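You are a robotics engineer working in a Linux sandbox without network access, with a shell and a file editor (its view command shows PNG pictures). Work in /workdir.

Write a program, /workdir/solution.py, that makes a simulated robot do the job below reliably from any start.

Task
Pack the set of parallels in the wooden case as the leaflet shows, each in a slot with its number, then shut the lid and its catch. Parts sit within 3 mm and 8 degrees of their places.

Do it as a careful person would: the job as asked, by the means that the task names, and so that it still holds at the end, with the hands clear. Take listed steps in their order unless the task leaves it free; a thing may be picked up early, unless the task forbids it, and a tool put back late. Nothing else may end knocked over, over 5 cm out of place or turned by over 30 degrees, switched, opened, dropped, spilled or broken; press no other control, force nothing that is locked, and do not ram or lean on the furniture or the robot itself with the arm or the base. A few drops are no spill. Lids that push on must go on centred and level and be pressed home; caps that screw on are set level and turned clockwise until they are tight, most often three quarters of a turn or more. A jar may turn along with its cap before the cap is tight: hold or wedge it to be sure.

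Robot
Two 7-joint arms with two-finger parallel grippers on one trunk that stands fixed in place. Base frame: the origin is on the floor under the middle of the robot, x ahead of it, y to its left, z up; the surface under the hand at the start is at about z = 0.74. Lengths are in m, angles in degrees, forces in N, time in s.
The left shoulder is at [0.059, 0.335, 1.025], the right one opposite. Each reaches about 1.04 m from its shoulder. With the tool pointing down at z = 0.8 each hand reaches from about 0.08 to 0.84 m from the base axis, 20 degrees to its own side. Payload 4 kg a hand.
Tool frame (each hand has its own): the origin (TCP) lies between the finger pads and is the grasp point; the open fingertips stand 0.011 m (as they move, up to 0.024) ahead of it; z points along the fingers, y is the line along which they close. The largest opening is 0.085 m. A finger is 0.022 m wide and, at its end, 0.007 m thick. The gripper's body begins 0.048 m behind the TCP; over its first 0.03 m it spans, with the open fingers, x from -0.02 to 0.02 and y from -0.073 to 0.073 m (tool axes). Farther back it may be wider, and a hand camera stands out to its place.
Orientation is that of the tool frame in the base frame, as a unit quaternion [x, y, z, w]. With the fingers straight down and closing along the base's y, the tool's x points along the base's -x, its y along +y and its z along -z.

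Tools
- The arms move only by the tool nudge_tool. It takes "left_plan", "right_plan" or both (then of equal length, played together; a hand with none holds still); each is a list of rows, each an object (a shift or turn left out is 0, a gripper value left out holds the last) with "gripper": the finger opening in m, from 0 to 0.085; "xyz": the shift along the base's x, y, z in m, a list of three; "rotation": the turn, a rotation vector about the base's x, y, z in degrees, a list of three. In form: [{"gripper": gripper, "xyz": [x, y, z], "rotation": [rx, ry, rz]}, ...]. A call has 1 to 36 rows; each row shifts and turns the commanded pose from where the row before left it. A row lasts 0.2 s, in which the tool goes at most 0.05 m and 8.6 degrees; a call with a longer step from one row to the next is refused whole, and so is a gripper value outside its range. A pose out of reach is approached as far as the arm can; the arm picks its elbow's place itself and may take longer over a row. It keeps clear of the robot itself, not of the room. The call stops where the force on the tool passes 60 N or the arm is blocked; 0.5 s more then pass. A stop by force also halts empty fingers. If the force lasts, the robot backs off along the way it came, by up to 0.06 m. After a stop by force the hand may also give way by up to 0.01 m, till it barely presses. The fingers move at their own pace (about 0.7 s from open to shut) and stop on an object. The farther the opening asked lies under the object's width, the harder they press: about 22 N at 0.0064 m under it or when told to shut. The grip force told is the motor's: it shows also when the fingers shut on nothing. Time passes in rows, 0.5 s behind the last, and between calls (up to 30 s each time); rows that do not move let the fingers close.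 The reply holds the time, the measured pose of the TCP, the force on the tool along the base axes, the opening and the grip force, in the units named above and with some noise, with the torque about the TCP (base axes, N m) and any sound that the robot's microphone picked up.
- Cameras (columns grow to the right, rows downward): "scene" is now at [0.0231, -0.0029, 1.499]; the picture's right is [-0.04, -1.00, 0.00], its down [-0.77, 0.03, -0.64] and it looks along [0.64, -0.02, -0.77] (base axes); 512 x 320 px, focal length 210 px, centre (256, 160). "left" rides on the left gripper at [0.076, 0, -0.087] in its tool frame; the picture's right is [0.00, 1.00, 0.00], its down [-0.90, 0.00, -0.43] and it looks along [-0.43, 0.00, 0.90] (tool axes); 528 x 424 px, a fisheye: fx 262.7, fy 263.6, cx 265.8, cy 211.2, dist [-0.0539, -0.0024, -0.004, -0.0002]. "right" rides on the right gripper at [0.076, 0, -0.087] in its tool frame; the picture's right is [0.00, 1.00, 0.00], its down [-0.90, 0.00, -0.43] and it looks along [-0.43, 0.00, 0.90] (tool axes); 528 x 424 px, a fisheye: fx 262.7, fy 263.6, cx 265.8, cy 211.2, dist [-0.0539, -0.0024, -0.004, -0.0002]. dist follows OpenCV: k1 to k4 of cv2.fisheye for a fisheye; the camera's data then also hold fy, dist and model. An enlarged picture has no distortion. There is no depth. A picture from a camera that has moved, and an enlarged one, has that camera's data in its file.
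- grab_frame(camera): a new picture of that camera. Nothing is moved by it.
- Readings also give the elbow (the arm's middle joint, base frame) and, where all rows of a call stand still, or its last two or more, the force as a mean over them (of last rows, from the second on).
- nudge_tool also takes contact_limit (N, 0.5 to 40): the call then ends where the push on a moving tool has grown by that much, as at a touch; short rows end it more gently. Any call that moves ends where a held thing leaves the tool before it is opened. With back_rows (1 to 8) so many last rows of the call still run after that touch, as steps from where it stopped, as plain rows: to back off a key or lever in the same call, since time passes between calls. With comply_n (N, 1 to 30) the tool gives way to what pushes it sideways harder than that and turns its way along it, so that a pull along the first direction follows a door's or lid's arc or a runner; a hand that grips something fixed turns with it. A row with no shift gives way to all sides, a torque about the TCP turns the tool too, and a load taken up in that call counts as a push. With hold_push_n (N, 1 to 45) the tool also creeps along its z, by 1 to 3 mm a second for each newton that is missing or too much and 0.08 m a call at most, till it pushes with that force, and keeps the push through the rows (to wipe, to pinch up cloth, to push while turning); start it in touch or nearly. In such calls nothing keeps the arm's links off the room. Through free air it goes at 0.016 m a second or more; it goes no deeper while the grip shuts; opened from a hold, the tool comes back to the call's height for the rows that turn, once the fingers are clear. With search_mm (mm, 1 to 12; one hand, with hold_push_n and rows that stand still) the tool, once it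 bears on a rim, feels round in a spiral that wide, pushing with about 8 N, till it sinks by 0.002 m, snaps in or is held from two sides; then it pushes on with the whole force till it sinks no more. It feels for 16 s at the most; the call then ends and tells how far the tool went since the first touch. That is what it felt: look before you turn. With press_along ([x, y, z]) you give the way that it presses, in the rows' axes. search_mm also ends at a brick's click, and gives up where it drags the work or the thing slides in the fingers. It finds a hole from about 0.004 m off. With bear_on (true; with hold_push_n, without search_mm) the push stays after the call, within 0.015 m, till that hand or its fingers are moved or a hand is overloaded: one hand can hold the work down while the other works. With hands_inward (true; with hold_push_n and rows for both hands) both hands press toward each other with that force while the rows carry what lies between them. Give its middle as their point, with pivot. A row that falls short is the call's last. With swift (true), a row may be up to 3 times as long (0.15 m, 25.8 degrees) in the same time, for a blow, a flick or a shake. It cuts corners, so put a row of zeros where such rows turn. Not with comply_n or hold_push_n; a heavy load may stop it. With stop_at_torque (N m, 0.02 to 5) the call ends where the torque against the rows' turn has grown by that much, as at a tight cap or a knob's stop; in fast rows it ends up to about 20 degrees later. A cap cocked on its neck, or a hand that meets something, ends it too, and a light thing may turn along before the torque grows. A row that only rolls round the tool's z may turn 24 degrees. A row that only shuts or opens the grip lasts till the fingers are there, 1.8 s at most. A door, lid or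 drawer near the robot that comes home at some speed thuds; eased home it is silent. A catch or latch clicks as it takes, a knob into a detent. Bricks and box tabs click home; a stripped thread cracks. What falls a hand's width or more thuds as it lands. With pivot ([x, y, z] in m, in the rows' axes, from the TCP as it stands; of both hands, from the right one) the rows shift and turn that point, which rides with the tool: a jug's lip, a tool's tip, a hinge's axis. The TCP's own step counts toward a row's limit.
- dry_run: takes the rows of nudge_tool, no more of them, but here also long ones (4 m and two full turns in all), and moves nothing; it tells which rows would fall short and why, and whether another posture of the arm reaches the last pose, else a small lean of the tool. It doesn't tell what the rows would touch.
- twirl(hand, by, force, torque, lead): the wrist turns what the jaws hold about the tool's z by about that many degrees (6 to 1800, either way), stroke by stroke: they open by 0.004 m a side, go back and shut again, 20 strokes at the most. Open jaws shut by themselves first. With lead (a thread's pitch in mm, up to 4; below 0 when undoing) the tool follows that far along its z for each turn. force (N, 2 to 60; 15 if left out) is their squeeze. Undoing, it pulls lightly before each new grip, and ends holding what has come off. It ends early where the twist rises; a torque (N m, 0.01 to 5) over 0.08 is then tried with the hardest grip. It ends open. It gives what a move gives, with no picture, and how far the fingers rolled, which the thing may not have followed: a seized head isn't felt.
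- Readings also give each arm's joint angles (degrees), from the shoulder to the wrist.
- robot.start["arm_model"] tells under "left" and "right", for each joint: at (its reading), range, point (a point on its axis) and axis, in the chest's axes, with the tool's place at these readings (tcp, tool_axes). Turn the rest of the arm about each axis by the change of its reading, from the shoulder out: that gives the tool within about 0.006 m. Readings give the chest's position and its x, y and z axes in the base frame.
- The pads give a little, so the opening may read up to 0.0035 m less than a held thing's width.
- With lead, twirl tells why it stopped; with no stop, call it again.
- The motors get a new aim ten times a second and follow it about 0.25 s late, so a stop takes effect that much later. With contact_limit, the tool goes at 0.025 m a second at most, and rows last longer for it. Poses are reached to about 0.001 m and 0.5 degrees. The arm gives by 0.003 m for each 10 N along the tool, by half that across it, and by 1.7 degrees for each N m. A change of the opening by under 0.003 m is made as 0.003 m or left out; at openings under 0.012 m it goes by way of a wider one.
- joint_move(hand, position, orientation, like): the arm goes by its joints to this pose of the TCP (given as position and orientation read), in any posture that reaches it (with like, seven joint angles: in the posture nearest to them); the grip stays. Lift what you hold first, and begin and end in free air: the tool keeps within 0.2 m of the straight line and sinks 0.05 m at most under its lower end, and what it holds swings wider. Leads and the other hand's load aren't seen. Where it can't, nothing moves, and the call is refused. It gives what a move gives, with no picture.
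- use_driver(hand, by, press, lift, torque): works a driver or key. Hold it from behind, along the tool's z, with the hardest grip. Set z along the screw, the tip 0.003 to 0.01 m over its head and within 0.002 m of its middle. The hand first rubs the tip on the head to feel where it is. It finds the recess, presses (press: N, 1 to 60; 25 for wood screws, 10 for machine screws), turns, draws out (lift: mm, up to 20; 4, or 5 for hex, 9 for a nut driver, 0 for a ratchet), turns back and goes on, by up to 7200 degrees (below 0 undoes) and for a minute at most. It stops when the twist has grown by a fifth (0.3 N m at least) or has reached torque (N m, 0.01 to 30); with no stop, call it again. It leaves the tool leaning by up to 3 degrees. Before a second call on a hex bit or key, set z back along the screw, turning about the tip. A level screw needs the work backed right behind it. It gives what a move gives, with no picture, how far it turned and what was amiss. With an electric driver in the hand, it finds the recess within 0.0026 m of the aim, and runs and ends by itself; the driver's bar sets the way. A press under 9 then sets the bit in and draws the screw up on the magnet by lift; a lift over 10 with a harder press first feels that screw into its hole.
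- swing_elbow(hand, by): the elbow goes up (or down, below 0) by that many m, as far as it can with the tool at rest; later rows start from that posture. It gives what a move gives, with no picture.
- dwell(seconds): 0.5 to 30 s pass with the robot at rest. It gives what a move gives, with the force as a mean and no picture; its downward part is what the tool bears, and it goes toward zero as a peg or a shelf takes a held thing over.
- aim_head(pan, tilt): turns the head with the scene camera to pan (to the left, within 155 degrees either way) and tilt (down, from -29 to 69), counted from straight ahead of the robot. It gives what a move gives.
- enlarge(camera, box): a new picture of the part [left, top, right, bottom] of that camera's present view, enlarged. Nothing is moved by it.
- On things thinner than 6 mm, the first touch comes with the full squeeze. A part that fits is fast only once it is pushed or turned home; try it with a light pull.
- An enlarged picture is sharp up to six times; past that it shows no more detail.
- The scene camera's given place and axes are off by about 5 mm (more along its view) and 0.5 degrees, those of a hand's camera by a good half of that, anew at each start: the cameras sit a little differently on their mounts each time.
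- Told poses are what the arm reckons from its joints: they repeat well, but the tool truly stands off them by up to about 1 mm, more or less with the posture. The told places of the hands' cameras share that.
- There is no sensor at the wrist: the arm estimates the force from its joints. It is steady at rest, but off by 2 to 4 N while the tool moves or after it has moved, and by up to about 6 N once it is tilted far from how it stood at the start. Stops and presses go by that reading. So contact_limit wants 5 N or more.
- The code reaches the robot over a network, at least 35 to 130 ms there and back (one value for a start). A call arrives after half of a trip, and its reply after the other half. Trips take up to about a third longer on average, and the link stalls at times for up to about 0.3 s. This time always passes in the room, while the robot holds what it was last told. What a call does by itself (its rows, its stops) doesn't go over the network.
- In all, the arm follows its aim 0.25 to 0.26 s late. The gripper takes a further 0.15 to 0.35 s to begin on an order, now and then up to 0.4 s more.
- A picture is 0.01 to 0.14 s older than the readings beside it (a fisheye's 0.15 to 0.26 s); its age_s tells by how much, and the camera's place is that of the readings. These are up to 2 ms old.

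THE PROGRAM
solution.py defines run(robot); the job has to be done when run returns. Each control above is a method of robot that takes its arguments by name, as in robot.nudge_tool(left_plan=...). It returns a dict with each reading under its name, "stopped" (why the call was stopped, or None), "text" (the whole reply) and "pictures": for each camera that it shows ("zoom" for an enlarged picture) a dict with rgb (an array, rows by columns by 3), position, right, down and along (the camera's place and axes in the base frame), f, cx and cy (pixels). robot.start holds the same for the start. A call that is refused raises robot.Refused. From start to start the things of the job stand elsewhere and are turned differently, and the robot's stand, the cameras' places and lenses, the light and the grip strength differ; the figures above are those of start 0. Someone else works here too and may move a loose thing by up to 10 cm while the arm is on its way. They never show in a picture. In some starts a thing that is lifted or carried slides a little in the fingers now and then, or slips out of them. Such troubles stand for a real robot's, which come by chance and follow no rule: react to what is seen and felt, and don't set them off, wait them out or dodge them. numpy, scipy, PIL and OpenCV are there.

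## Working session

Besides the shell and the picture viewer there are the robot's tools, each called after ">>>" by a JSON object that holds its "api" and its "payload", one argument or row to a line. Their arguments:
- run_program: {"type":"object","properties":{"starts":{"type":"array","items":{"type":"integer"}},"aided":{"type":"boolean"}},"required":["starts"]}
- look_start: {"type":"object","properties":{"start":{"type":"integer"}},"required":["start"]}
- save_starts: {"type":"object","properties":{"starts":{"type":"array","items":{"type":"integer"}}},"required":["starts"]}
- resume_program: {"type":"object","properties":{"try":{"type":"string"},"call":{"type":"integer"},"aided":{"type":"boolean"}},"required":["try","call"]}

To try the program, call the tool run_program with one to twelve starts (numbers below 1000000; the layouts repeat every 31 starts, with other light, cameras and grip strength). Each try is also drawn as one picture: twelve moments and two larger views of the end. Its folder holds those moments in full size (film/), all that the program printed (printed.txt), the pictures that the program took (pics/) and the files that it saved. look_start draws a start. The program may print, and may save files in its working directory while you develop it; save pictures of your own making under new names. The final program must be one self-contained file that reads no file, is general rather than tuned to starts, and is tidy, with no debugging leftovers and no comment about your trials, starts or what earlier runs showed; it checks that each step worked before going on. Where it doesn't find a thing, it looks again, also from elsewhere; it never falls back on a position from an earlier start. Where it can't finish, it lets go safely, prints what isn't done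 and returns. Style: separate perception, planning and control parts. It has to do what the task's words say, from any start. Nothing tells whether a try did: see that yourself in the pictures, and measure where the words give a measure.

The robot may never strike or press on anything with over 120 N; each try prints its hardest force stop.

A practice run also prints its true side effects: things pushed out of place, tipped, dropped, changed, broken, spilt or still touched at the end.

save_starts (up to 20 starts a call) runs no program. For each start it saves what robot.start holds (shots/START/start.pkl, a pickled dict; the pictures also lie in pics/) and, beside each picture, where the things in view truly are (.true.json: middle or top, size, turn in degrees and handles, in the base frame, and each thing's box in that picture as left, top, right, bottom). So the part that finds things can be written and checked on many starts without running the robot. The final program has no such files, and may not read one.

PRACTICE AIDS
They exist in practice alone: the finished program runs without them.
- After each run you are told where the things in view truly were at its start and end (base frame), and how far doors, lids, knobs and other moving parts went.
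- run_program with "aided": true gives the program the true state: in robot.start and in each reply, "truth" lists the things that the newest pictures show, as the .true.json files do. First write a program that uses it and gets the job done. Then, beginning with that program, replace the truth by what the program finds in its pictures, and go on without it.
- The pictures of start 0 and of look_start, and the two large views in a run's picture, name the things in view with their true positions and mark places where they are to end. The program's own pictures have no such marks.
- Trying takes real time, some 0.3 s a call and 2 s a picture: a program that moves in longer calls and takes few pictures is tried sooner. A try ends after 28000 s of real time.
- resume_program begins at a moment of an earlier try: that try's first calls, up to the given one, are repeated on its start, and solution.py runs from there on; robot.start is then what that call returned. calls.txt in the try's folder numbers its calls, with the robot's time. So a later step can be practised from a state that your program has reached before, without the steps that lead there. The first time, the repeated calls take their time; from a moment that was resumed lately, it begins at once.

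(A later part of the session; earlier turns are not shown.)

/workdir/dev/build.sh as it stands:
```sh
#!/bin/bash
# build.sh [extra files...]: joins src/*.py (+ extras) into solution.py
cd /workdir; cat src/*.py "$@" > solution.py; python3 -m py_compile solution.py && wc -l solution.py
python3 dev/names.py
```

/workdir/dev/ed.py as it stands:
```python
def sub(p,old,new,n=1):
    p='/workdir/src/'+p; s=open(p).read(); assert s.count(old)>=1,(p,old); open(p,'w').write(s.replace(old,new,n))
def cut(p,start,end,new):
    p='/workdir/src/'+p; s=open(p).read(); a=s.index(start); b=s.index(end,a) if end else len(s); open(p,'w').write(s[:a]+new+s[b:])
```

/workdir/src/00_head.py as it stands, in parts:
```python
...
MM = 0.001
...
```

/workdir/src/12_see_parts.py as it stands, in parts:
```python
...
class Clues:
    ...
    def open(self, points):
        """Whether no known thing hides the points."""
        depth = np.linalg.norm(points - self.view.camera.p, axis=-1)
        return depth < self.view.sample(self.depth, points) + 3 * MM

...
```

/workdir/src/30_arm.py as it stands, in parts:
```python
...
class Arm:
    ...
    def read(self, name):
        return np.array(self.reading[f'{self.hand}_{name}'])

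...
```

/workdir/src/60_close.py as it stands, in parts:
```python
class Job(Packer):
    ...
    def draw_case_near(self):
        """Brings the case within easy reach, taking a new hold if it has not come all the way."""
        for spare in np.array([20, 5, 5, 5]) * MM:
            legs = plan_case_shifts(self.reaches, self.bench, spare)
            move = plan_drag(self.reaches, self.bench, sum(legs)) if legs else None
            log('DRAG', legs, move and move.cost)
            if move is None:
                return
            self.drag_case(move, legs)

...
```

```bash
cd /workdir && for s in 174 180 196; do echo == $s; grep "TROUBLE\|!!\|PUSH\|STOPPED\|DRAG\|leg\|UNTWIST\|catch\| lid" runs/036_start$s/log.txt | cut -c1-200; done
```

```text
== 174
 176.7 v025 DRAG [array([-0.15,  0.  ,  0.  ])] 1.4873253480819226
 188.5 v027   leg [-2.1, -6.8, 0.1, 0.0, 0.0, -0.0] [0.2 1.2 1.6] 0.0 [ 7.3  3.4 -1.5]
 190.5 v028   leg [-1.9, -4.8, -0.2, 0.0, 0.0, 0.1] [0.3 2.1 4.1] 0.0 [11.6  2.1  1. ]
 192.3 v029   leg [-2.0, -4.1, -0.1, 0.0, 0.0, 0.2] [0.4 3.  3.9] -0.1 [13.6 -1.8  2.4]
 194.1 v030   leg [-1.2, -4.3, -0.2, 0.0, 0.0, 0.3] [0.4 4.  0.2] -0.2 [12.3 -1.5  4.3]
 195.7 v031   leg [-0.1, -5.5, -0.0, 0.0, 0.0, 0.9] [ 0.1  5.  -1. ] -0.4 [13.1  0.7  3.8]
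 197.3 v032   leg [0.5, -4.8, 0.0, 0.0, 0.0, 0.9] [-0.1  5.9 -0.7] -0.9 [12.2  0.   1.8]
 198.9 v033   leg [0.5, -6.2, 0.1, 0.0, 0.0, 0.7] [-0.2  6.3 -0.8] -1.5 [12.2  2.7  1.1]
 200.4 v034   leg [0.7, -5.5, -0.0, 0.0, 0.0, 0.5] [ 0.   6.8 -1. ] -1.9 [11.4 -0.4  1.5]
 202.0 v035   leg [0.6, -6.7, -0.1, 0.0, 0.0, 0.2] [-0.1  7.1 -0.7] -2.2 [ 9.6  0.7 -0.1]
 209.5 v036 DRAG [array([-0.05,  0.  ,  0.  ])] 1.1936515291646406
 220.7 v038   leg [-1.4, -7.1, -0.0, 0.0, 0.0, -0.0] [-0.2  2.9  1.7] 0.0 [ 7.9  2.2 -2.3]
 222.4 v039   leg [-0.9, -5.8, -0.3, 0.0, 0.0, 0.5] [-0.3  3.4  3.5] 0.0 [10.7  1.3  1.4]
 224.2 v040   leg [-0.1, -4.6, -0.1, 0.0, 0.0, 1.4] [-0.5  3.7  2. ] -0.3 [11.4  0.7  2.5]
 226.0 v041   leg [-0.3, -4.8, -0.2, 0.0, 0.0, 0.9] [-0.5  4.8  0.2] -1.1 [11.6 -0.6  4.1]
 227.8 v042   leg [-0.5, -6.4, -0.3, 0.0, 0.0, 0.3] [-0.5  6.1 -0.4] -1.7 [10.3 -0.7  3.6]
 235.0 v043 DRAG [array([-0.025,  0.   ,  0.   ])] 1.0440873301556204
 254.0 v045   leg [-1.6, -7.6, 0.1, 0.0, 0.0, 0.2] [1.  2.6 0.7] 0.0 [ 7.  -3.1 -0.2]
 255.9 v046   leg [0.7, -5.0, 0.1, 0.0, 0.0, 0.7] [0.5 2.5 1.3] -0.1 [ 9.6  0.2 -0.6]
 257.8 v047   leg [0.7, -3.9, 0.1, 0.0, 0.0, 0.9] [0.3 2.2 0.8] -0.5 [10.4  0.9  1.6]
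 263.9 v048 DRAG [] None
 801.9 v112   lid [-3.2, -0.3, -0.4, -0.0, -0.8, -0.1] [-8.1 -0.3  0.7] 0.026
 821.9 v113 !! left None ['heard: click'] False [ 10.4  71.   -6.1  40.8 -27.4  63.4 -16.5]
 821.9 v113   catch [4.9, 0.1, -1.7, -0.3, 0.8, -0.2] [ 6.6  1.5 -0.7] 1
== 180
 187.5 v025 DRAG [array([-0.06 ,  0.025,  0.   ]), array([-0.14,  0.  ,  0.  ])] 1.6396619521004978
 209.8 v027   leg [-7.0, -2.9, 0.1, 0.0, 0.0, 0.4] [1.2 0.5 1. ] 0.0 [11.5  1.8 -0.8]
 211.7 v028   leg [-5.3, 0.9, 0.1, 0.0, 0.0, 1.8] [ 0.9 -0.   1.5] -0.2 [11.5 -4.8  0.6]
 213.4 v029   leg [-3.4, 0.8, 0.0, 0.0, 0.0, 2.3] [ 0.5 -0.1  0.7] -1.3 [ 9.6 -5.7  2.7]
 215.1 v030   leg [-0.6, -0.6, 0.0, 0.0, 0.0, 1.6] [ 0.5 -0.1  0.3] -2.7 [11.2 -4.9 -0.3]
 216.7 v031   leg [-1.0, -0.8, 0.1, 0.0, 0.0, 1.3] [0.6 0.  0.2] -3.6 [10.8 -4.8  2.3]
 218.2 v032   leg [-1.7, 0.1, 0.0, 0.0, 0.0, 0.9] [ 0.9  0.3 -0.1] -4.4 [10.7 -7.3  2.1]
 219.7 v033   leg [-0.9, 0.1, -0.0, 0.0, 0.0, 0.5] [ 0.9  0.2 -0.1] -5.0 [ 9.8 -5.8  1.8]
 221.2 v034   leg [0.3, -1.8, 0.0, 0.0, 0.0, 0.4] [ 0.8  0.7 -0. ] -5.3 [12.6 -4.1  1.8]
 222.9 v035   leg [0.9, -1.6, 0.1, 0.0, 0.0, -0.2] [0.7 0.9 0.1] -5.5 [10.6 -3.2  4.5]
 224.5 v036   leg [0.5, -1.8, 0.0, 0.0, 0.0, -0.9] [0.7 1.2 0.1] -5.4 [11.7 -1.5  1.5]
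 226.3 v037   leg [-0.1, -2.2, 0.1, 0.0, 0.0, -1.3] [0.5 1.3 0.1] -4.8 [12.3  0.3  0.9]
 228.0 v038   leg [0.5, -1.1, -0.1, 0.0, 0.0, -1.5] [0.4 1.6 0.1] -4.1 [11.2  1.3  2. ]
 229.5 v039   leg [-0.4, -2.2, 0.0, 0.0, 0.0, -1.1] [0.4 1.6 0.2] -3.1 [11.9  0.4  0.6]
 231.2 v040   leg [-1.0, -2.2, 0.0, 0.0, 0.0, -0.6] [0.7 1.8 0.4] -2.5 [14.4  0.6  1.4]
 233.0 v041   leg [-0.7, -2.0, 0.1, 0.0, 0.0, -0.0] [0.6 1.9 0.4] -2.1 [14.4  0.7  2. ]
 234.7 v042   leg [-0.4, -1.5, -0.0, 0.0, 0.0, 0.7] [0.4 1.8 0.3] -2.1 [12.5  0.5  2.4]
 236.3 v043   leg [-1.7, -3.1, 0.0, 0.0, 0.0, 0.8] [0.7 1.9 0.3] -2.5 [12.2  0.4  2.9]
 238.1 v044   leg [-0.4, -1.5, 0.0, 0.0, 0.0, 0.7] [ 0.4  1.8 -0. ] -3.0 [13.8  0.5  3.1]
 239.6 v045   leg [-0.9, -2.0, -0.0, 0.0, 0.0, 0.4] [ 0.6  2.1 -0.2] -3.4 [14.7 -0.6  3.3]
 241.3 v046   leg [-0.5, -1.6, -0.0, 0.0, 0.0, 0.1] [ 0.7  2.2 -0.2] -3.7 [14.3 -1.5  2.1]
 242.9 v047   leg [-0.2, -2.3, 0.0, 0.0, 0.0, -0.1] [ 0.5  2.3 -0.3] -3.7 [13.8 -1.6  3.3]
 249.8 v048 DRAG [] None
 261.6 v049 !! right stopped in row 3 (right hand): the held thing left the tool; the commanded pose is now the measured one [] False [ -6.5  55.8 -20.3  62.8   7.5  62.5  81.4]
 263.2 v049 TROUBLE the 46 mm parallel slipped out of the fingers
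 856.4 v117   lid [-1.9, 0.3, 1.2, 0.1, -1.0, 0.2] [-2.6 -4.5  1.1] 0.0259
 869.6 v118 !! left None ['heard: click'] False [ 19.6  58.2   9.9  62.5 -24.4  58.4 -39.6]
 869.6 v118   catch [5.1, -0.6, -1.8, -0.3, 0.6, -0.2] [9.2 2.8 0.4] 1
== 196
 245.3 v033 DRAG [array([-0.025,  0.   ,  0.   ])] 0.9826132270098406
 265.6 v035   leg [-8.5, -1.5, 0.2, 0.0, 0.0, -0.0] [ 4.2 -0.8  0.9] 0.0 [ 8.6 -3.2  1.6]
 267.6 v036   leg [-5.0, -1.1, 0.1, 0.0, 0.0, 1.0] [ 3.5 -0.5  2. ] 0.0 [11.8 -1.3  2.6]
 269.6 v037   leg [-5.7, -0.9, 0.2, 0.0, 0.0, 1.3] [ 3.5 -0.7  1.4] -0.6 [12.3 -0.1  4.4]
 275.9 v038 DRAG [] None
 771.2 v087 !! left stopped in row 3 (left hand): the held thing left the tool; the commanded pose is now the measured one [] False [ -3.7  44.1  -1.8  88.6 -11.7  48.5 100.3]
 772.7 v087 TROUBLE the 22 mm parallel slipped out of the fingers
 815.2 v092 !! left stopped in row 6 (left hand): the held thing left the tool; the commanded pose is now the measured one [] False [ 22.9  41.9   8.3  90.1  -8.1  48.6 -82.8]
 816.8 v092 TROUBLE the 22 mm parallel slipped out of the fingers
1078.2 v117   lid [-0.1, 0.4, 0.9, -0.3, 0.5, 0.0] [-1.  -0.8  3.3] 0.026
1094.8 v118 !! left None ['heard: click'] False [ 23.1  63.6  20.2  50.8 -27.5  69.4 -80.5]
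1094.8 v118   catch [4.9, 0.5, -1.1, 0.1, 0.3, 0.0] [4.2 4.3 2.4] 1
```

View /workdir/runs/036_start174/film.png

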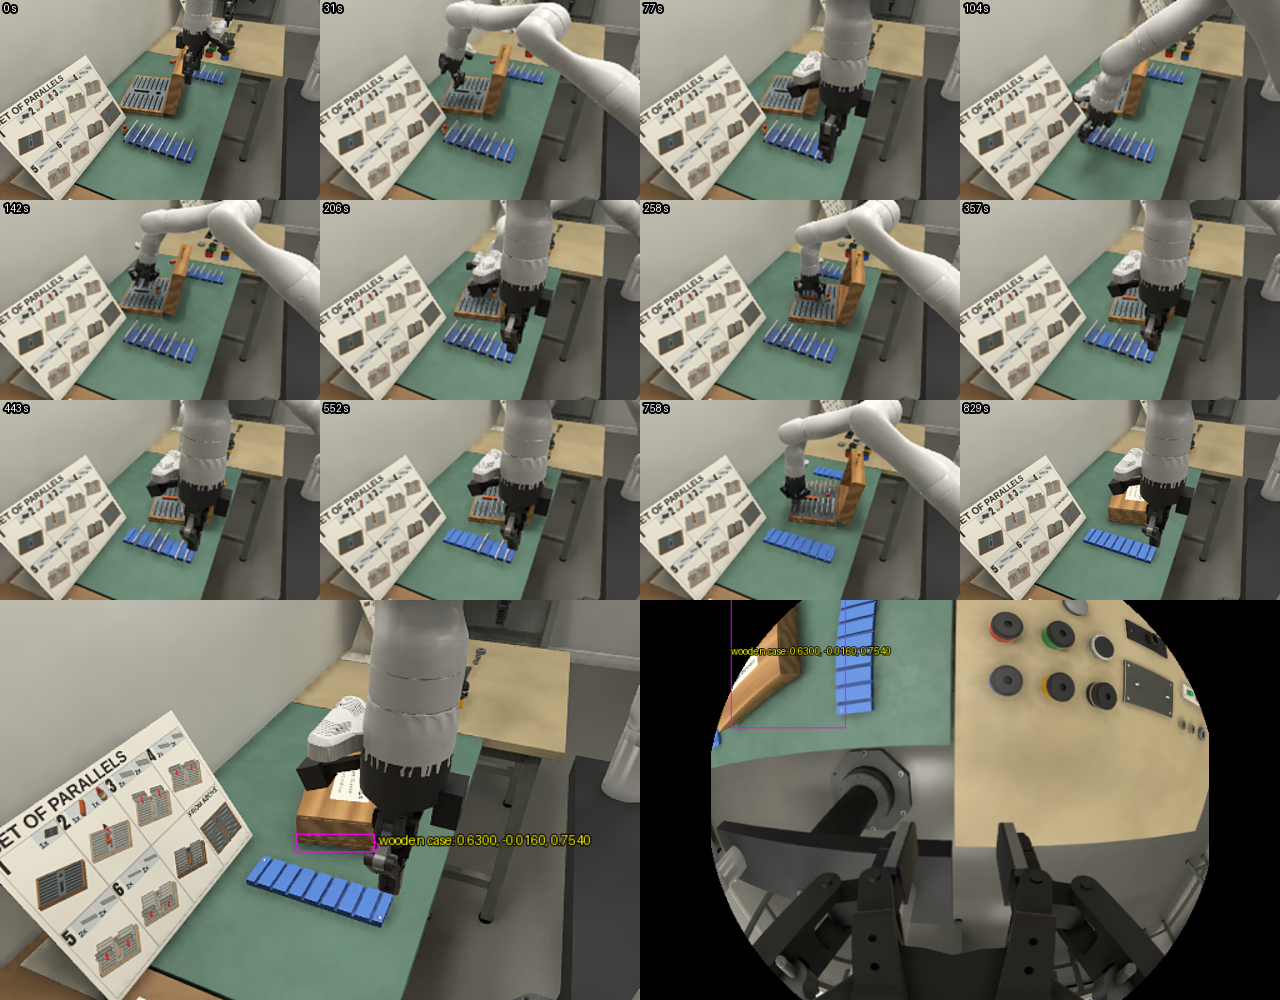

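```bash
cd /workdir && export OMP_NUM_THREADS=1 && python3 - <<'E'
exec(open('dev/ed.py').read())
sub('60_close.py',"for spare in np.array([20, 5, 5, 5]) * MM:","for spare in [20 * MM] + 5 * [5 * MM]:")
E
dev/build.sh dev/log.py; rm -rf old_src_036; cp -r src old_src_036
```

```text
2764 solution.py
ATTR? arm shape 1141
```

>>> {"api": "run_program", "payload": {
  "starts": [249,250,251,252,256,262,263,265,267,270,277,278]
}}

```text
start 249: the program ran to its end; ended at 774 s after 425 calls; force stops 0; side effects: none; picture: runs/037_start249/film.png
truly, at the start (base frame, m): wooden case middle [0.679, -0.017, 0.754], turned 82.0 degrees; steel parallel middle [0.536, 0.245, 0.76], turned -90.0 degrees; steel parallel middle [0.568, 0.245, 0.756], turned -90.0 degrees; steel parallel middle [0.6, 0.245, 0.766], turned -90.0 degrees; steel parallel middle [0.632, 0.245, 0.758], turned -90.0 degrees; steel parallel middle [0.664, 0.245, 0.764], turned -90.0 degrees; steel parallel middle [0.696, 0.245, 0.77], turned -90.0 degrees; steel parallel middle [0.728, 0.245, 0.762], turned -90.0 degrees; steel parallel middle [0.76, 0.245, 0.768], turned -90.0 degrees; steel parallel middle [0.536, -0.295, 0.758], turned -90.0 degrees; steel parallel middle [0.568, -0.295, 0.762], turned -90.0 degrees; steel parallel middle [0.6, -0.295, 0.756], turned -90.0 degrees; steel parallel middle [0.632, -0.295, 0.768], turned -90.0 degrees; steel parallel middle [0.664, -0.295, 0.76], turned -90.0 degrees; steel parallel middle [0.696, -0.295, 0.766], turned -90.0 degrees; steel parallel middle [0.728, -0.295, 0.77], turned -90.0 degrees
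truly, at the end (base frame, m): wooden case middle [0.604, -0.016, 0.754], turned 82.0 degrees; steel parallel middle [0.645, 0.052, 0.773], turned -98.0 degrees; steel parallel middle [0.688, 0.046, 0.769], turned -98.0 degrees; steel parallel middle [0.558, -0.084, 0.779], turned -98.0 degrees; steel parallel middle [0.667, 0.049, 0.771], turned -98.0 degrees; steel parallel middle [0.601, 0.059, 0.777], turned -98.0 degrees; steel parallel middle [0.514, -0.078, 0.783], turned -98.0 degrees; steel parallel middle [0.623, 0.056, 0.775], turned -98.0 degrees; steel parallel middle [0.536, -0.08, 0.781], turned -98.0 degrees; steel parallel middle [0.645, -0.096, 0.771], turned -98.0 degrees; steel parallel middle [0.602, -0.089, 0.775], turned -98.0 degrees; steel parallel middle [0.667, -0.099, 0.769], turned -98.0 degrees; steel parallel middle [0.558, 0.067, 0.781], turned -98.0 degrees; steel parallel middle [0.624, -0.093, 0.773], turned -98.0 degrees; steel parallel middle [0.58, 0.064, 0.779], turned -98.0 degrees; steel parallel middle [0.536, 0.07, 0.783], turned -98.0 degrees
Trouble: the 42 mm parallel does not sit right in its place.

start 250: the program ran to its end; ended at 800 s after 419 calls; force stops 0; side effects: none; picture: runs/037_start250/film.png
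truly, at the start (base frame, m): wooden case middle [0.676, 0.027, 0.754], turned 79.0 degrees; steel parallel middle [0.486, 0.295, 0.76], turned -90.0 degrees; steel parallel middle [0.518, 0.295, 0.756], turned -90.0 degrees; steel parallel middle [0.55, 0.295, 0.766], turned -90.0 degrees; steel parallel middle [0.582, 0.295, 0.758], turned -90.0 degrees; steel parallel middle [0.614, 0.295, 0.764], turned -90.0 degrees; steel parallel middle [0.646, 0.295, 0.77], turned -90.0 degrees; steel parallel middle [0.678, 0.295, 0.762], turned -90.0 degrees; steel parallel middle [0.71, 0.295, 0.768], turned -90.0 degrees; steel parallel middle [0.486, -0.245, 0.758], turned -90.0 degrees; steel parallel middle [0.518, -0.245, 0.762], turned -90.0 degrees; steel parallel middle [0.55, -0.245, 0.756], turned -90.0 degrees; steel parallel middle [0.582, -0.245, 0.768], turned -90.0 degrees; steel parallel middle [0.614, -0.245, 0.76], turned -90.0 degrees; steel parallel middle [0.646, -0.245, 0.766], turned -90.0 degrees; steel parallel middle [0.678, -0.245, 0.77], turned -90.0 degrees
truly, at the end (base frame, m): wooden case middle [0.626, 0.029, 0.754], turned 79.0 degrees; steel parallel middle [0.67, 0.095, 0.773], turned 79.0 degrees; steel parallel middle [0.714, 0.086, 0.769], turned -101.0 degrees; steel parallel middle [0.606, 0.108, 0.779], turned 79.0 degrees; steel parallel middle [0.692, 0.091, 0.771], turned -101.0 degrees; steel parallel middle [0.627, 0.104, 0.777], turned -101.0 degrees; steel parallel middle [0.534, -0.028, 0.783], turned -101.0 degrees; steel parallel middle [0.649, 0.099, 0.775], turned -101.0 degrees; steel parallel middle [0.555, -0.032, 0.781], turned -101.0 degrees; steel parallel middle [0.62, -0.044, 0.775], turned -101.0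 degrees; steel parallel middle [0.685, -0.058, 0.769], turned -101.0 degrees; steel parallel middle [0.584, 0.114, 0.781], turned -101.0 degrees; steel parallel middle [0.642, -0.049, 0.773], turned -101.0 degrees; steel parallel middle [0.577, -0.036, 0.779], turned -101.0 degrees; steel parallel middle [0.563, 0.118, 0.783], turned -101.0 degrees; steel parallel middle [0.598, -0.04, 0.777], turned -101.0 degrees

start 251: the program ran to its end; ended at 933 s after 436 calls; force stops 0; side effects: none; picture: runs/037_start251/film.png
truly, at the start (base frame, m): wooden case middle [0.68, 0.015, 0.754], turned 36.0 degrees; steel parallel middle [0.486, 0.295, 0.76], turned -90.0 degrees; steel parallel middle [0.518, 0.295, 0.756], turned -90.0 degrees; steel parallel middle [0.55, 0.295, 0.766], turned -90.0 degrees; steel parallel middle [0.582, 0.295, 0.758], turned -90.0 degrees; steel parallel middle [0.614, 0.295, 0.764], turned -90.0 degrees; steel parallel middle [0.646, 0.295, 0.77], turned -90.0 degrees; steel parallel middle [0.678, 0.295, 0.762], turned -90.0 degrees; steel parallel middle [0.71, 0.295, 0.768], turned -90.0 degrees; steel parallel middle [0.486, -0.245, 0.758], turned -90.0 degrees; steel parallel middle [0.518, -0.245, 0.762], turned -90.0 degrees; steel parallel middle [0.55, -0.245, 0.756], turned -90.0 degrees; steel parallel middle [0.582, -0.245, 0.768], turned -90.0 degrees; steel parallel middle [0.614, -0.245, 0.76], turned -90.0 degrees; steel parallel middle [0.646, -0.245, 0.766], turned -90.0 degrees; steel parallel middle [0.678, -0.245, 0.77], turned -90.0 degrees
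truly, at the end (base frame, m): wooden case middle [0.658, 0.015, 0.754], turned 35.0 degrees; steel parallel middle [0.615, -0.052, 0.773], turned 35.0 degrees; steel parallel middle [0.639, -0.089, 0.769], turned 35.0 degrees; steel parallel middle [0.699, 0.087, 0.779], turned 35.0 degrees; steel parallel middle [0.602, -0.033, 0.775], turned -145.0 degrees; steel parallel middle [0.762, -0.003, 0.769], turned -145.0 degrees; steel parallel middle [0.565, 0.02, 0.781], turned -145.0 degrees; steel parallel middle [0.736, 0.033, 0.773], turned -145.0 degrees; steel parallel middle [0.577, 0.003, 0.779], turned -145.0 degrees; steel parallel middle [0.552, 0.039, 0.783], turned -145.0 degrees; steel parallel middle [0.59, -0.016, 0.777], turned -145.0 degrees; deburring stone middle [0.672, -0.006, 0.77], turned 35.0 degrees; light module middle [0.513, -0.5, 0.761], turned -90.0 degrees; light module middle [0.513, -0.59, 0.761], turned -90.0 degrees; light module middle [0.608, -0.5, 0.761], turned -90.0 degrees; light module middle [0.608, -0.59, 0.761], turned -90.0 degrees
Trouble: the 42 mm parallel slipped out of the fingers.

start 252: the program ran to its end; ended at 803 s after 427 calls; force stops 0; side effects: none; picture: runs/037_start252/film.png
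truly, at the start (base frame, m): wooden case middle [0.733, -0.041, 0.754], turned 87.0 degrees; steel parallel middle [0.486, 0.245, 0.76], turned -90.0 degrees; steel parallel middle [0.518, 0.245, 0.756], turned -90.0 degrees; steel parallel middle [0.55, 0.245, 0.766], turned -90.0 degrees; steel parallel middle [0.582, 0.245, 0.758], turned -90.0 degrees; steel parallel middle [0.614, 0.245, 0.764], turned -90.0 degrees; steel parallel middle [0.646, 0.245, 0.77], turned -90.0 degrees; steel parallel middle [0.678, 0.245, 0.762], turned -90.0 degrees; steel parallel middle [0.71, 0.245, 0.768], turned -90.0 degrees; steel parallel middle [0.486, -0.295, 0.758], turned -90.0 degrees; steel parallel middle [0.518, -0.295, 0.762], turned -90.0 degrees; steel parallel middle [0.55, -0.295, 0.756], turned -90.0 degrees; steel parallel middle [0.582, -0.295, 0.768], turned -90.0 degrees; steel parallel middle [0.614, -0.295, 0.76], turned -90.0 degrees; steel parallel middle [0.646, -0.295, 0.766], turned -90.0 degrees; steel parallel middle [0.678, -0.295, 0.77], turned -90.0 degrees
truly, at the end (base frame, m): wooden case middle [0.61, -0.065, 0.754], turned 87.0 degrees; steel parallel middle [0.644, 0.007, 0.773], turned -93.0 degrees; steel parallel middle [0.688, 0.004, 0.769], turned -93.0 degrees; steel parallel middle [0.578, 0.01, 0.779], turned -93.0 degrees; steel parallel middle [0.666, 0.006, 0.771], turned -93.0 degrees; steel parallel middle [0.6, 0.009, 0.777], turned -93.0 degrees; steel parallel middle [0.526, -0.134, 0.783], turned -93.0 degrees; steel parallel middle [0.622, 0.008, 0.775], turned -93.0 degrees; steel parallel middle [0.556, 0.011, 0.781], turned -93.0 degrees; steel parallel middle [0.614, -0.139, 0.775], turned -93.0 degrees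; steel parallel middle [0.68, -0.142, 0.769], turned -93.0 degrees; steel parallel middle [0.548, -0.135, 0.781], turned -93.0 degrees; steel parallel middle [0.636, -0.14, 0.773], turned -93.0 degrees; steel parallel middle [0.57, -0.136, 0.779], turned -93.0 degrees; steel parallel middle [0.534, 0.013, 0.783], turned -93.0 degrees; steel parallel middle [0.592, -0.137, 0.777], turned -93.0 degrees

start 256: the program ran to its end; ended at 942 s after 439 calls; force stops 0; side effects: none; picture: runs/037_start256/film.png
truly, at the start (base frame, m): wooden case middle [0.722, -0.113, 0.754], turned 150.0 degrees; steel parallel middle [0.486, 0.195, 0.76], turned -90.0 degrees; steel parallel middle [0.518, 0.195, 0.756], turned -90.0 degrees; steel parallel middle [0.55, 0.195, 0.766], turned -90.0 degrees; steel parallel middle [0.582, 0.195, 0.758], turned -90.0 degrees; steel parallel middle [0.614, 0.195, 0.764], turned -90.0 degrees; steel parallel middle [0.646, 0.195, 0.77], turned -90.0 degrees; steel parallel middle [0.678, 0.195, 0.762], turned -90.0 degrees; steel parallel middle [0.71, 0.195, 0.768], turned -90.0 degrees; steel parallel middle [0.486, -0.345, 0.758], turned -90.0 degrees; steel parallel middle [0.518, -0.345, 0.762], turned -90.0 degrees; steel parallel middle [0.55, -0.345, 0.756], turned -90.0 degrees; steel parallel middle [0.582, -0.345, 0.768], turned -90.0 degrees; steel parallel middle [0.614, -0.345, 0.76], turned -90.0 degrees; steel parallel middle [0.646, -0.345, 0.766], turned -90.0 degrees; steel parallel middle [0.678, -0.345, 0.77], turned -90.0 degrees
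truly, at the end (base frame, m): wooden case middle [0.698, -0.089, 0.754], turned 151.0 degrees; steel parallel middle [0.647, -0.027, 0.773], turned -29.0 degrees; steel parallel middle [0.799, -0.06, 0.769], turned -29.0 degrees; steel parallel middle [0.747, -0.156, 0.779], turned 151.0 degrees; steel parallel middle [0.659, -0.008, 0.771], turned -28.0 degrees; steel parallel middle [0.626, -0.065, 0.777], turned -29.0 degrees; steel parallel middle [0.596, -0.124, 0.783], turned -28.0 degrees; steel parallel middle [0.636, -0.046, 0.775], turned -29.0 degrees; steel parallel middle [0.606, -0.105, 0.781], turned -28.0 degrees; oil phial middle [0.673, -0.137, 0.782], turned -21.0 degrees; deburring stone middle [0.711, -0.067, 0.77], turned 152.0 degrees; light module middle [0.513, -0.6, 0.761], turned -90.0 degrees; guide bar middle [0.603, 0.509, 0.746], turned 0.0 degrees; light module middle [0.608, -0.6, 0.761], turned -90.0 degrees; light module middle [0.513, -0.69, 0.761], turned -90.0 degrees; guide bar middle [0.603, 0.561, 0.746], turned 0.0 degrees
Trouble: the oilstone had to be pushed.
Trouble: the oilstone had to be pushed.

start 262: the program ran to its end; ended at 855 s after 431 calls; force stops 0; side effects: none; picture: runs/037_start262/film.png
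truly, at the start (base frame, m): wooden case middle [0.636, -0.011, 0.754], turned 103.0 degrees; steel parallel middle [0.486, 0.295, 0.76], turned -90.0 degrees; steel parallel middle [0.518, 0.295, 0.756], turned -90.0 degrees; steel parallel middle [0.55, 0.295, 0.766], turned -90.0 degrees; steel parallel middle [0.582, 0.295, 0.758], turned -90.0 degrees; steel parallel middle [0.614, 0.295, 0.764], turned -90.0 degrees; steel parallel middle [0.646, 0.295, 0.77], turned -90.0 degrees; steel parallel middle [0.678, 0.295, 0.762], turned -90.0 degrees; steel parallel middle [0.71, 0.295, 0.768], turned -90.0 degrees; steel parallel middle [0.486, -0.245, 0.758], turned -90.0 degrees; steel parallel middle [0.518, -0.245, 0.762], turned -90.0 degrees; steel parallel middle [0.55, -0.245, 0.756], turned -90.0 degrees; steel parallel middle [0.582, -0.245, 0.768], turned -90.0 degrees; steel parallel middle [0.614, -0.245, 0.76], turned -90.0 degrees; steel parallel middle [0.646, -0.245, 0.766], turned -90.0 degrees; steel parallel middle [0.678, -0.245, 0.77], turned -90.0 degrees
truly, at the end (base frame, m): wooden case middle [0.636, 0.013, 0.754], turned 104.0 degrees; steel parallel middle [0.648, 0.091, 0.773], turned -76.0 degrees; steel parallel middle [0.691, 0.102, 0.769], turned -76.0 degrees; steel parallel middle [0.584, 0.075, 0.779], turned -76.0 degrees; steel parallel middle [0.67, 0.096, 0.771], turned -76.0 degrees; steel parallel middle [0.606, 0.081, 0.777], turned -76.0 degrees; steel parallel middle [0.577, -0.079, 0.783], turned -76.0 degrees; steel parallel middle [0.627, 0.086, 0.775], turned -76.0 degrees; steel parallel middle [0.563, 0.07, 0.781], turned -76.0 degrees; steel parallel middle [0.662, -0.056, 0.775], turned 104.0 degrees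; steel parallel middle [0.727, -0.042, 0.769], turned -76.0 degrees; steel parallel middle [0.598, -0.072, 0.781], turned 104.0 degrees; steel parallel middle [0.683, -0.051, 0.773], turned -76.0 degrees; steel parallel middle [0.619, -0.067, 0.779], turned -76.0 degrees; steel parallel middle [0.541, 0.066, 0.783], turned -76.0 degrees; steel parallel middle [0.641, -0.062, 0.777], turned -76.0 degrees
Trouble: the 22 mm parallel slipped out of the fingers.

start 263: the program ran to its end; ended at 820 s after 419 calls; force stops 0; side effects: none; picture: runs/037_start263/film.png
truly, at the start (base frame, m): wooden case middle [0.609, 0.131, 0.754], turned 93.0 degrees; steel parallel middle [0.486, 0.345, 0.76], turned -90.0 degrees; steel parallel middle [0.518, 0.345, 0.756], turned -90.0 degrees; steel parallel middle [0.55, 0.345, 0.766], turned -90.0 degrees; steel parallel middle [0.582, 0.345, 0.758], turned -90.0 degrees; steel parallel middle [0.614, 0.345, 0.764], turned -90.0 degrees; steel parallel middle [0.646, 0.345, 0.77], turned -90.0 degrees; steel parallel middle [0.678, 0.345, 0.762], turned -90.0 degrees; steel parallel middle [0.71, 0.345, 0.768], turned -90.0 degrees; steel parallel middle [0.486, -0.195, 0.758], turned -90.0 degrees; steel parallel middle [0.518, -0.195, 0.762], turned -90.0 degrees; steel parallel middle [0.55, -0.195, 0.756], turned -90.0 degrees; steel parallel middle [0.582, -0.195, 0.768], turned -90.0 degrees; steel parallel middle [0.614, -0.195, 0.76], turned -90.0 degrees; steel parallel middle [0.646, -0.195, 0.766], turned -90.0 degrees; steel parallel middle [0.678, -0.195, 0.77], turned -90.0 degrees
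truly, at the end (base frame, m): wooden case middle [0.584, 0.106, 0.754], turned 91.0 degrees; steel parallel middle [0.613, 0.18, 0.773], turned 91.0 degrees; steel parallel middle [0.657, 0.181, 0.769], turned 91.0 degrees; steel parallel middle [0.547, 0.178, 0.779], turned 91.0 degrees; steel parallel middle [0.635, 0.181, 0.771], turned 91.0 degrees; steel parallel middle [0.569, 0.179, 0.777], turned 91.0 degrees; steel parallel middle [0.507, 0.031, 0.783], turned 91.0 degrees; steel parallel middle [0.591, 0.179, 0.775], turned 91.0 degrees; steel parallel middle [0.525, 0.178, 0.781], turned 91.0 degrees; steel parallel middle [0.638, 0.034, 0.771], turned -89.0 degrees; steel parallel middle [0.594, 0.033, 0.775], turned -89.0 degrees; steel parallel middle [0.66, 0.034, 0.769], turned -89.0 degrees; steel parallel middle [0.528, 0.032, 0.781], turned -89.0 degrees; steel parallel middle [0.616, 0.033, 0.773], turned -89.0 degrees; steel parallel middle [0.55, 0.032, 0.779], turned -89.0 degrees; steel parallel middle [0.503, 0.179, 0.783], turned -89.0 degrees

start 265: the program ran to its end; ended at 887 s after 422 calls; force stops 0; side effects: none; picture: runs/037_start265/film.png
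truly, at the start (base frame, m): wooden case middle [0.704, 0.065, 0.754], turned 28.0 degrees; steel parallel middle [0.486, 0.345, 0.76], turned -90.0 degrees; steel parallel middle [0.518, 0.345, 0.756], turned -90.0 degrees; steel parallel middle [0.55, 0.345, 0.766], turned -90.0 degrees; steel parallel middle [0.582, 0.345, 0.758], turned -90.0 degrees; steel parallel middle [0.614, 0.345, 0.764], turned -90.0 degrees; steel parallel middle [0.646, 0.345, 0.77], turned -90.0 degrees; steel parallel middle [0.678, 0.345, 0.762], turned -90.0 degrees; steel parallel middle [0.71, 0.345, 0.768], turned -90.0 degrees; steel parallel middle [0.486, -0.195, 0.758], turned -90.0 degrees; steel parallel middle [0.518, -0.195, 0.762], turned -90.0 degrees; steel parallel middle [0.55, -0.195, 0.756], turned -90.0 degrees; steel parallel middle [0.582, -0.195, 0.768], turned -90.0 degrees; steel parallel middle [0.614, -0.195, 0.76], turned -90.0 degrees; steel parallel middle [0.646, -0.195, 0.766], turned -90.0 degrees; steel parallel middle [0.678, -0.195, 0.77], turned -90.0 degrees
truly, at the end (base frame, m): wooden case middle [0.683, 0.068, 0.754], turned 26.0 degrees; steel parallel middle [0.764, 0.073, 0.773], turned -154.0 degrees; steel parallel middle [0.65, -0.031, 0.769], turned -154.0 degrees; steel parallel middle [0.735, 0.132, 0.779], turned -154.0 degrees; steel parallel middle [0.64, -0.011, 0.771], turned -154.0 degrees; steel parallel middle [0.621, 0.028, 0.775], turned -154.0 degrees; steel parallel middle [0.783, 0.033, 0.769], turned -154.0 degrees; steel parallel middle [0.592, 0.088, 0.781], turned -154.0 degrees; steel parallel middle [0.63, 0.008, 0.773], turned -154.0 degrees; steel parallel middle [0.602, 0.068, 0.779], turned -154.0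 degrees; steel parallel middle [0.582, 0.107, 0.783], turned -154.0 degrees; steel parallel middle [0.611, 0.048, 0.777], turned -154.0 degrees; deburring stone middle [0.694, 0.046, 0.77], turned -155.0 degrees; light module middle [0.513, -0.45, 0.761], turned -90.0 degrees; light module middle [0.513, -0.54, 0.761], turned -90.0 degrees; terminal housing middle [0.513, -0.63, 0.761], turned -90.0 degrees

start 267: the program ran to its end; ended at 785 s after 430 calls; force stops 0; side effects: none; picture: runs/037_start267/film.png
truly, at the start (base frame, m): wooden case middle [0.774, -0.021, 0.754], turned 102.0 degrees; steel parallel middle [0.486, 0.245, 0.76], turned -90.0 degrees; steel parallel middle [0.518, 0.245, 0.756], turned -90.0 degrees; steel parallel middle [0.55, 0.245, 0.766], turned -90.0 degrees; steel parallel middle [0.582, 0.245, 0.758], turned -90.0 degrees; steel parallel middle [0.614, 0.245, 0.764], turned -90.0 degrees; steel parallel middle [0.646, 0.245, 0.77], turned -90.0 degrees; steel parallel middle [0.678, 0.245, 0.762], turned -90.0 degrees; steel parallel middle [0.71, 0.245, 0.768], turned -90.0 degrees; steel parallel middle [0.486, -0.295, 0.758], turned -90.0 degrees; steel parallel middle [0.518, -0.295, 0.762], turned -90.0 degrees; steel parallel middle [0.55, -0.295, 0.756], turned -90.0 degrees; steel parallel middle [0.582, -0.295, 0.768], turned -90.0 degrees; steel parallel middle [0.614, -0.295, 0.76], turned -90.0 degrees; steel parallel middle [0.646, -0.295, 0.766], turned -90.0 degrees; steel parallel middle [0.678, -0.295, 0.77], turned -90.0 degrees
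truly, at the end (base frame, m): wooden case middle [0.631, -0.045, 0.754], turned 102.0 degrees; steel parallel middle [0.645, 0.033, 0.773], turned -78.0 degrees; steel parallel middle [0.688, 0.042, 0.769], turned -78.0 degrees; steel parallel middle [0.581, 0.019, 0.779], turned -78.0 degrees; steel parallel middle [0.667, 0.037, 0.771], turned -78.0 degrees; steel parallel middle [0.602, 0.024, 0.777], turned -78.0 degrees; steel parallel middle [0.568, -0.134, 0.783], turned -78.0 degrees; steel parallel middle [0.624, 0.028, 0.775], turned -78.0 degrees; steel parallel middle [0.559, 0.015, 0.781], turned -78.0 degrees; steel parallel middle [0.697, -0.106, 0.771], turned 102.0 degrees; steel parallel middle [0.654, -0.115, 0.775], turned 102.0 degrees; steel parallel middle [0.719, -0.101, 0.769], turned -78.0 degrees; steel parallel middle [0.537, 0.012, 0.783], turned -78.0 degrees; steel parallel middle [0.633, -0.12, 0.777], turned -78.0 degrees; oil phial middle [0.578, -0.057, 0.782], turned 38.0 degrees; deburring stone middle [0.657, -0.04, 0.77], turned -78.0 degrees

start 270: the program ran to its end; ended at 720 s after 319 calls; force stops 0; side effects: none; picture: runs/037_start270/film.png
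truly, at the start (base frame, m): wooden case middle [0.694, -0.005, 0.754], turned 87.0 degrees; steel parallel middle [0.486, 0.295, 0.76], turned -90.0 degrees; steel parallel middle [0.518, 0.295, 0.756], turned -90.0 degrees; steel parallel middle [0.55, 0.295, 0.766], turned -90.0 degrees; steel parallel middle [0.582, 0.295, 0.758], turned -90.0 degrees; steel parallel middle [0.614, 0.295, 0.764], turned -90.0 degrees; steel parallel middle [0.646, 0.295, 0.77], turned -90.0 degrees; steel parallel middle [0.678, 0.295, 0.762], turned -90.0 degrees; steel parallel middle [0.71, 0.295, 0.768], turned -90.0 degrees; steel parallel middle [0.486, -0.245, 0.758], turned -90.0 degrees; steel parallel middle [0.518, -0.245, 0.762], turned -90.0 degrees; steel parallel middle [0.55, -0.245, 0.756], turned -90.0 degrees; steel parallel middle [0.582, -0.245, 0.768], turned -90.0 degrees; steel parallel middle [0.614, -0.245, 0.76], turned -90.0 degrees; steel parallel middle [0.646, -0.245, 0.766], turned -90.0 degrees; steel parallel middle [0.678, -0.245, 0.77], turned -90.0 degrees
truly, at the end (base frame, m): wooden case middle [0.6, -0.004, 0.754], turned 87.0 degrees; steel parallel middle [0.486, 0.295, 0.76], turned -90.0 degrees; steel parallel middle [0.518, 0.295, 0.756], turned -90.0 degrees; steel parallel middle [0.561, -0.077, 0.779], turned -93.0 degrees; steel parallel middle [0.582, 0.295, 0.758], turned -90.0 degrees; steel parallel middle [0.59, 0.071, 0.777], turned -93.0 degrees; steel parallel middle [0.517, -0.075, 0.783], turned -93.0 degrees; steel parallel middle [0.678, 0.295, 0.762], turned -90.0 degrees; steel parallel middle [0.539, -0.076, 0.781], turned -93.0 degrees; steel parallel middle [0.486, -0.245, 0.758], turned -90.0 degrees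; steel parallel middle [0.518, -0.245, 0.762], turned -90.0 degrees; steel parallel middle [0.55, -0.245, 0.756], turned -90.0 degrees; steel parallel middle [0.546, 0.073, 0.781], turned -93.0 degrees; steel parallel middle [0.614, -0.245, 0.76], turned -90.0 degrees; steel parallel middle [0.568, 0.072, 0.779], turned -93.0 degrees; steel parallel middle [0.524, 0.074, 0.783], turned -92.0 degrees
ers.
Trouble: no clear way for the arm.
Trouble: no clear way for the arm.
Trouble: no clear way for the arm.
Trouble: the 34 mm parallel could not be packed.
Trouble: no clear way for the arm.
Trouble: no clear way for the arm.
Trouble: no clear way for the arm.
Trouble: the 30 mm parallel could not be packed.
Trouble: no clear way for the arm.
Trouble: no clear way for the arm.
Trouble: no clear way for the arm.
Trouble: the 26 mm parallel could not be packed.
Trouble: no clear way for the arm.
Trouble: no clear way for the arm.
Trouble: no clear way for the arm.
Trouble: the 22 mm parallel could not be packed.
Trouble: no clear way for the arm.
Trouble: no clear way for the arm.
Trouble: no clear way for the arm.
Trouble: the 18 mm parallel could not be packed.
Trouble: no clear way for the arm.
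Trouble: no clear way for the arm.
Trouble: no clear way for the arm.
Trouble: the 34 mm parallel could not be packed.
Trouble: no clear way for the arm.
Trouble: no clear way for the arm.
Trouble: no clear way for the arm.
Trouble: the 30 mm parallel could not be packed.
Trouble: no clear way for the arm.
Trouble: no clear way for the arm.
Trouble: no clear way for the arm.
Trouble: the 26 mm parallel could not be packed.
Trouble: no clear way for the arm.
Trouble: no clear way for the arm.
Trouble: no clear way for the arm.
Trouble: the 22 mm parallel could not be packed.
Trouble: no clear way for the arm.
Trouble: no clear way for the arm.
Trouble: no clear way for the arm.
Trouble: the 18 mm parallel could not be packed.
Trouble: no clear way for the arm.
Trouble: no clear way for the arm.
Trouble: no clear way for the arm.
Trouble: the 34 mm parallel could not be packed.
Trouble: no clear way for the arm.
Trouble: no clear way for the arm.
Trouble: no clear way for the arm.
Trouble: the 30 mm parallel could not be packed.
Trouble: no clear way for the arm.
Trouble: no clear way for the arm.
Trouble: no clear way for the arm.
Trouble: the 26 mm parallel could not be packed.
Trouble: no clear way for the arm.
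Trouble: no clear way for the arm.
Trouble: no clear way for the arm.
Trouble: the 22 mm parallel could not be packed.
Trouble: no clear way for the arm.
Trouble: no clear way for the arm.
Trouble: no clear way for the arm.
Trouble: the 18 mm parallel could not be packed.
Stopped: there is an empty place for: 34 mm parallel, 30 mm parallel, 26 mm parallel, 22 mm parallel, 18 mm parallel. Not done: packing the parts; shutting the lid; shutting the catch.

start 277: the program ran to its end; ended at 825 s after 422 calls; force stops 0; side effects: none; picture: runs/037_start277/film.png
truly, at the start (base frame, m): wooden case middle [0.667, -0.006, 0.754], turned 126.0 degrees; steel parallel middle [0.486, 0.295, 0.76], turned -90.0 degrees; steel parallel middle [0.518, 0.295, 0.756], turned -90.0 degrees; steel parallel middle [0.55, 0.295, 0.766], turned -90.0 degrees; steel parallel middle [0.582, 0.295, 0.758], turned -90.0 degrees; steel parallel middle [0.614, 0.295, 0.764], turned -90.0 degrees; steel parallel middle [0.646, 0.295, 0.77], turned -90.0 degrees; steel parallel middle [0.678, 0.295, 0.762], turned -90.0 degrees; steel parallel middle [0.71, 0.295, 0.768], turned -90.0 degrees; steel parallel middle [0.486, -0.245, 0.758], turned -90.0 degrees; steel parallel middle [0.518, -0.245, 0.762], turned -90.0 degrees; steel parallel middle [0.55, -0.245, 0.756], turned -90.0 degrees; steel parallel middle [0.582, -0.245, 0.768], turned -90.0 degrees; steel parallel middle [0.614, -0.245, 0.76], turned -90.0 degrees; steel parallel middle [0.646, -0.245, 0.766], turned -90.0 degrees; steel parallel middle [0.678, -0.245, 0.77], turned -90.0 degrees
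truly, at the end (base frame, m): wooden case middle [0.595, 0.018, 0.754], turned 127.0 degrees; steel parallel middle [0.575, 0.095, 0.773], turned -53.0 degrees; steel parallel middle [0.61, 0.122, 0.769], turned -53.0 degrees; steel parallel middle [0.522, 0.056, 0.779], turned -53.0 degrees; steel parallel middle [0.593, 0.109, 0.771], turned -53.0 degrees; steel parallel middle [0.54, 0.069, 0.777], turned -53.0 degrees; steel parallel middle [0.575, -0.089, 0.783], turned -53.0 degrees; steel parallel middle [0.557, 0.082, 0.775], turned -53.0 degrees; steel parallel middle [0.505, 0.043, 0.781], turned -53.0 degrees; steel parallel middle [0.611, -0.063, 0.779], turned 127.0 degrees; steel parallel middle [0.486, 0.031, 0.783], turned -53.0 degrees; steel parallel middle [0.629, -0.05, 0.777], turned 127.0 degrees; oil phial middle [0.552, -0.014, 0.782], turned -74.0 degrees; deburring stone middle [0.615, 0.033, 0.77], turned 127.0 degrees; light module middle [0.513, -0.5, 0.761], turned -90.0 degrees; light module middle [0.513, -0.59, 0.761], turned -90.0 degrees

start 278: the program ran to its end; ended at 1082 s after 516 calls; force stops 0; side effects: none; picture: runs/037_start278/film.png
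truly, at the start (base frame, m): wooden case middle [0.663, -0.046, 0.754], turned 81.0 degrees; steel parallel middle [0.536, 0.245, 0.76], turned -90.0 degrees; steel parallel middle [0.568, 0.245, 0.756], turned -90.0 degrees; steel parallel middle [0.6, 0.245, 0.766], turned -90.0 degrees; steel parallel middle [0.632, 0.245, 0.758], turned -90.0 degrees; steel parallel middle [0.664, 0.245, 0.764], turned -90.0 degrees; steel parallel middle [0.696, 0.245, 0.77], turned -90.0 degrees; steel parallel middle [0.728, 0.245, 0.762], turned -90.0 degrees; steel parallel middle [0.76, 0.245, 0.768], turned -90.0 degrees; steel parallel middle [0.536, -0.295, 0.758], turned -90.0 degrees; steel parallel middle [0.568, -0.295, 0.762], turned -90.0 degrees; steel parallel middle [0.6, -0.295, 0.756], turned -90.0 degrees; steel parallel middle [0.632, -0.295, 0.768], turned -90.0 degrees; steel parallel middle [0.664, -0.295, 0.76], turned -90.0 degrees; steel parallel middle [0.696, -0.295, 0.766], turned -90.0 degrees; steel parallel middle [0.728, -0.295, 0.77], turned -90.0 degrees
truly, at the end (base frame, m): wooden case middle [0.614, -0.045, 0.754], turned 80.0 degrees; steel parallel middle [0.656, 0.022, 0.773], turned -100.0 degrees; steel parallel middle [0.7, 0.016, 0.769], turned -100.0 degrees; steel parallel middle [0.591, 0.033, 0.779], turned -100.0 degrees; steel parallel middle [0.678, 0.019, 0.771], turned -100.0 degrees; steel parallel middle [0.613, 0.029, 0.777], turned -100.0 degrees; steel parallel middle [0.523, -0.106, 0.783], turned -100.0 degrees; steel parallel middle [0.634, 0.026, 0.775], turned -99.0 degrees; steel parallel middle [0.545, -0.108, 0.781], turned 80.0 degrees; steel parallel middle [0.654, -0.126, 0.771], turned -100.0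 degrees; steel parallel middle [0.61, -0.119, 0.775], turned -100.0 degrees; steel parallel middle [0.675, -0.13, 0.769], turned -100.0 degrees; steel parallel middle [0.57, 0.038, 0.781], turned -100.0 degrees; steel parallel middle [0.632, -0.122, 0.773], turned -100.0 degrees; steel parallel middle [0.567, -0.111, 0.779], turned -100.0 degrees; steel parallel middle [0.548, 0.042, 0.783], turned -100.0 degrees
Trouble: the 42 mm parallel slipped out of the fingers.
Trouble: the 42 mm parallel had to be pushed.
Trouble: the 42 mm parallel had to be pushed.
Trouble: the 42 mm parallel had to be pushed.
Trouble: the 42 mm parallel could not be packed.
Trouble: the 30 mm parallel slipped out of the fingers.
Trouble: the 42 mm parallel had to be pushed.
Trouble: the 42 mm parallel had to be pushed.
```

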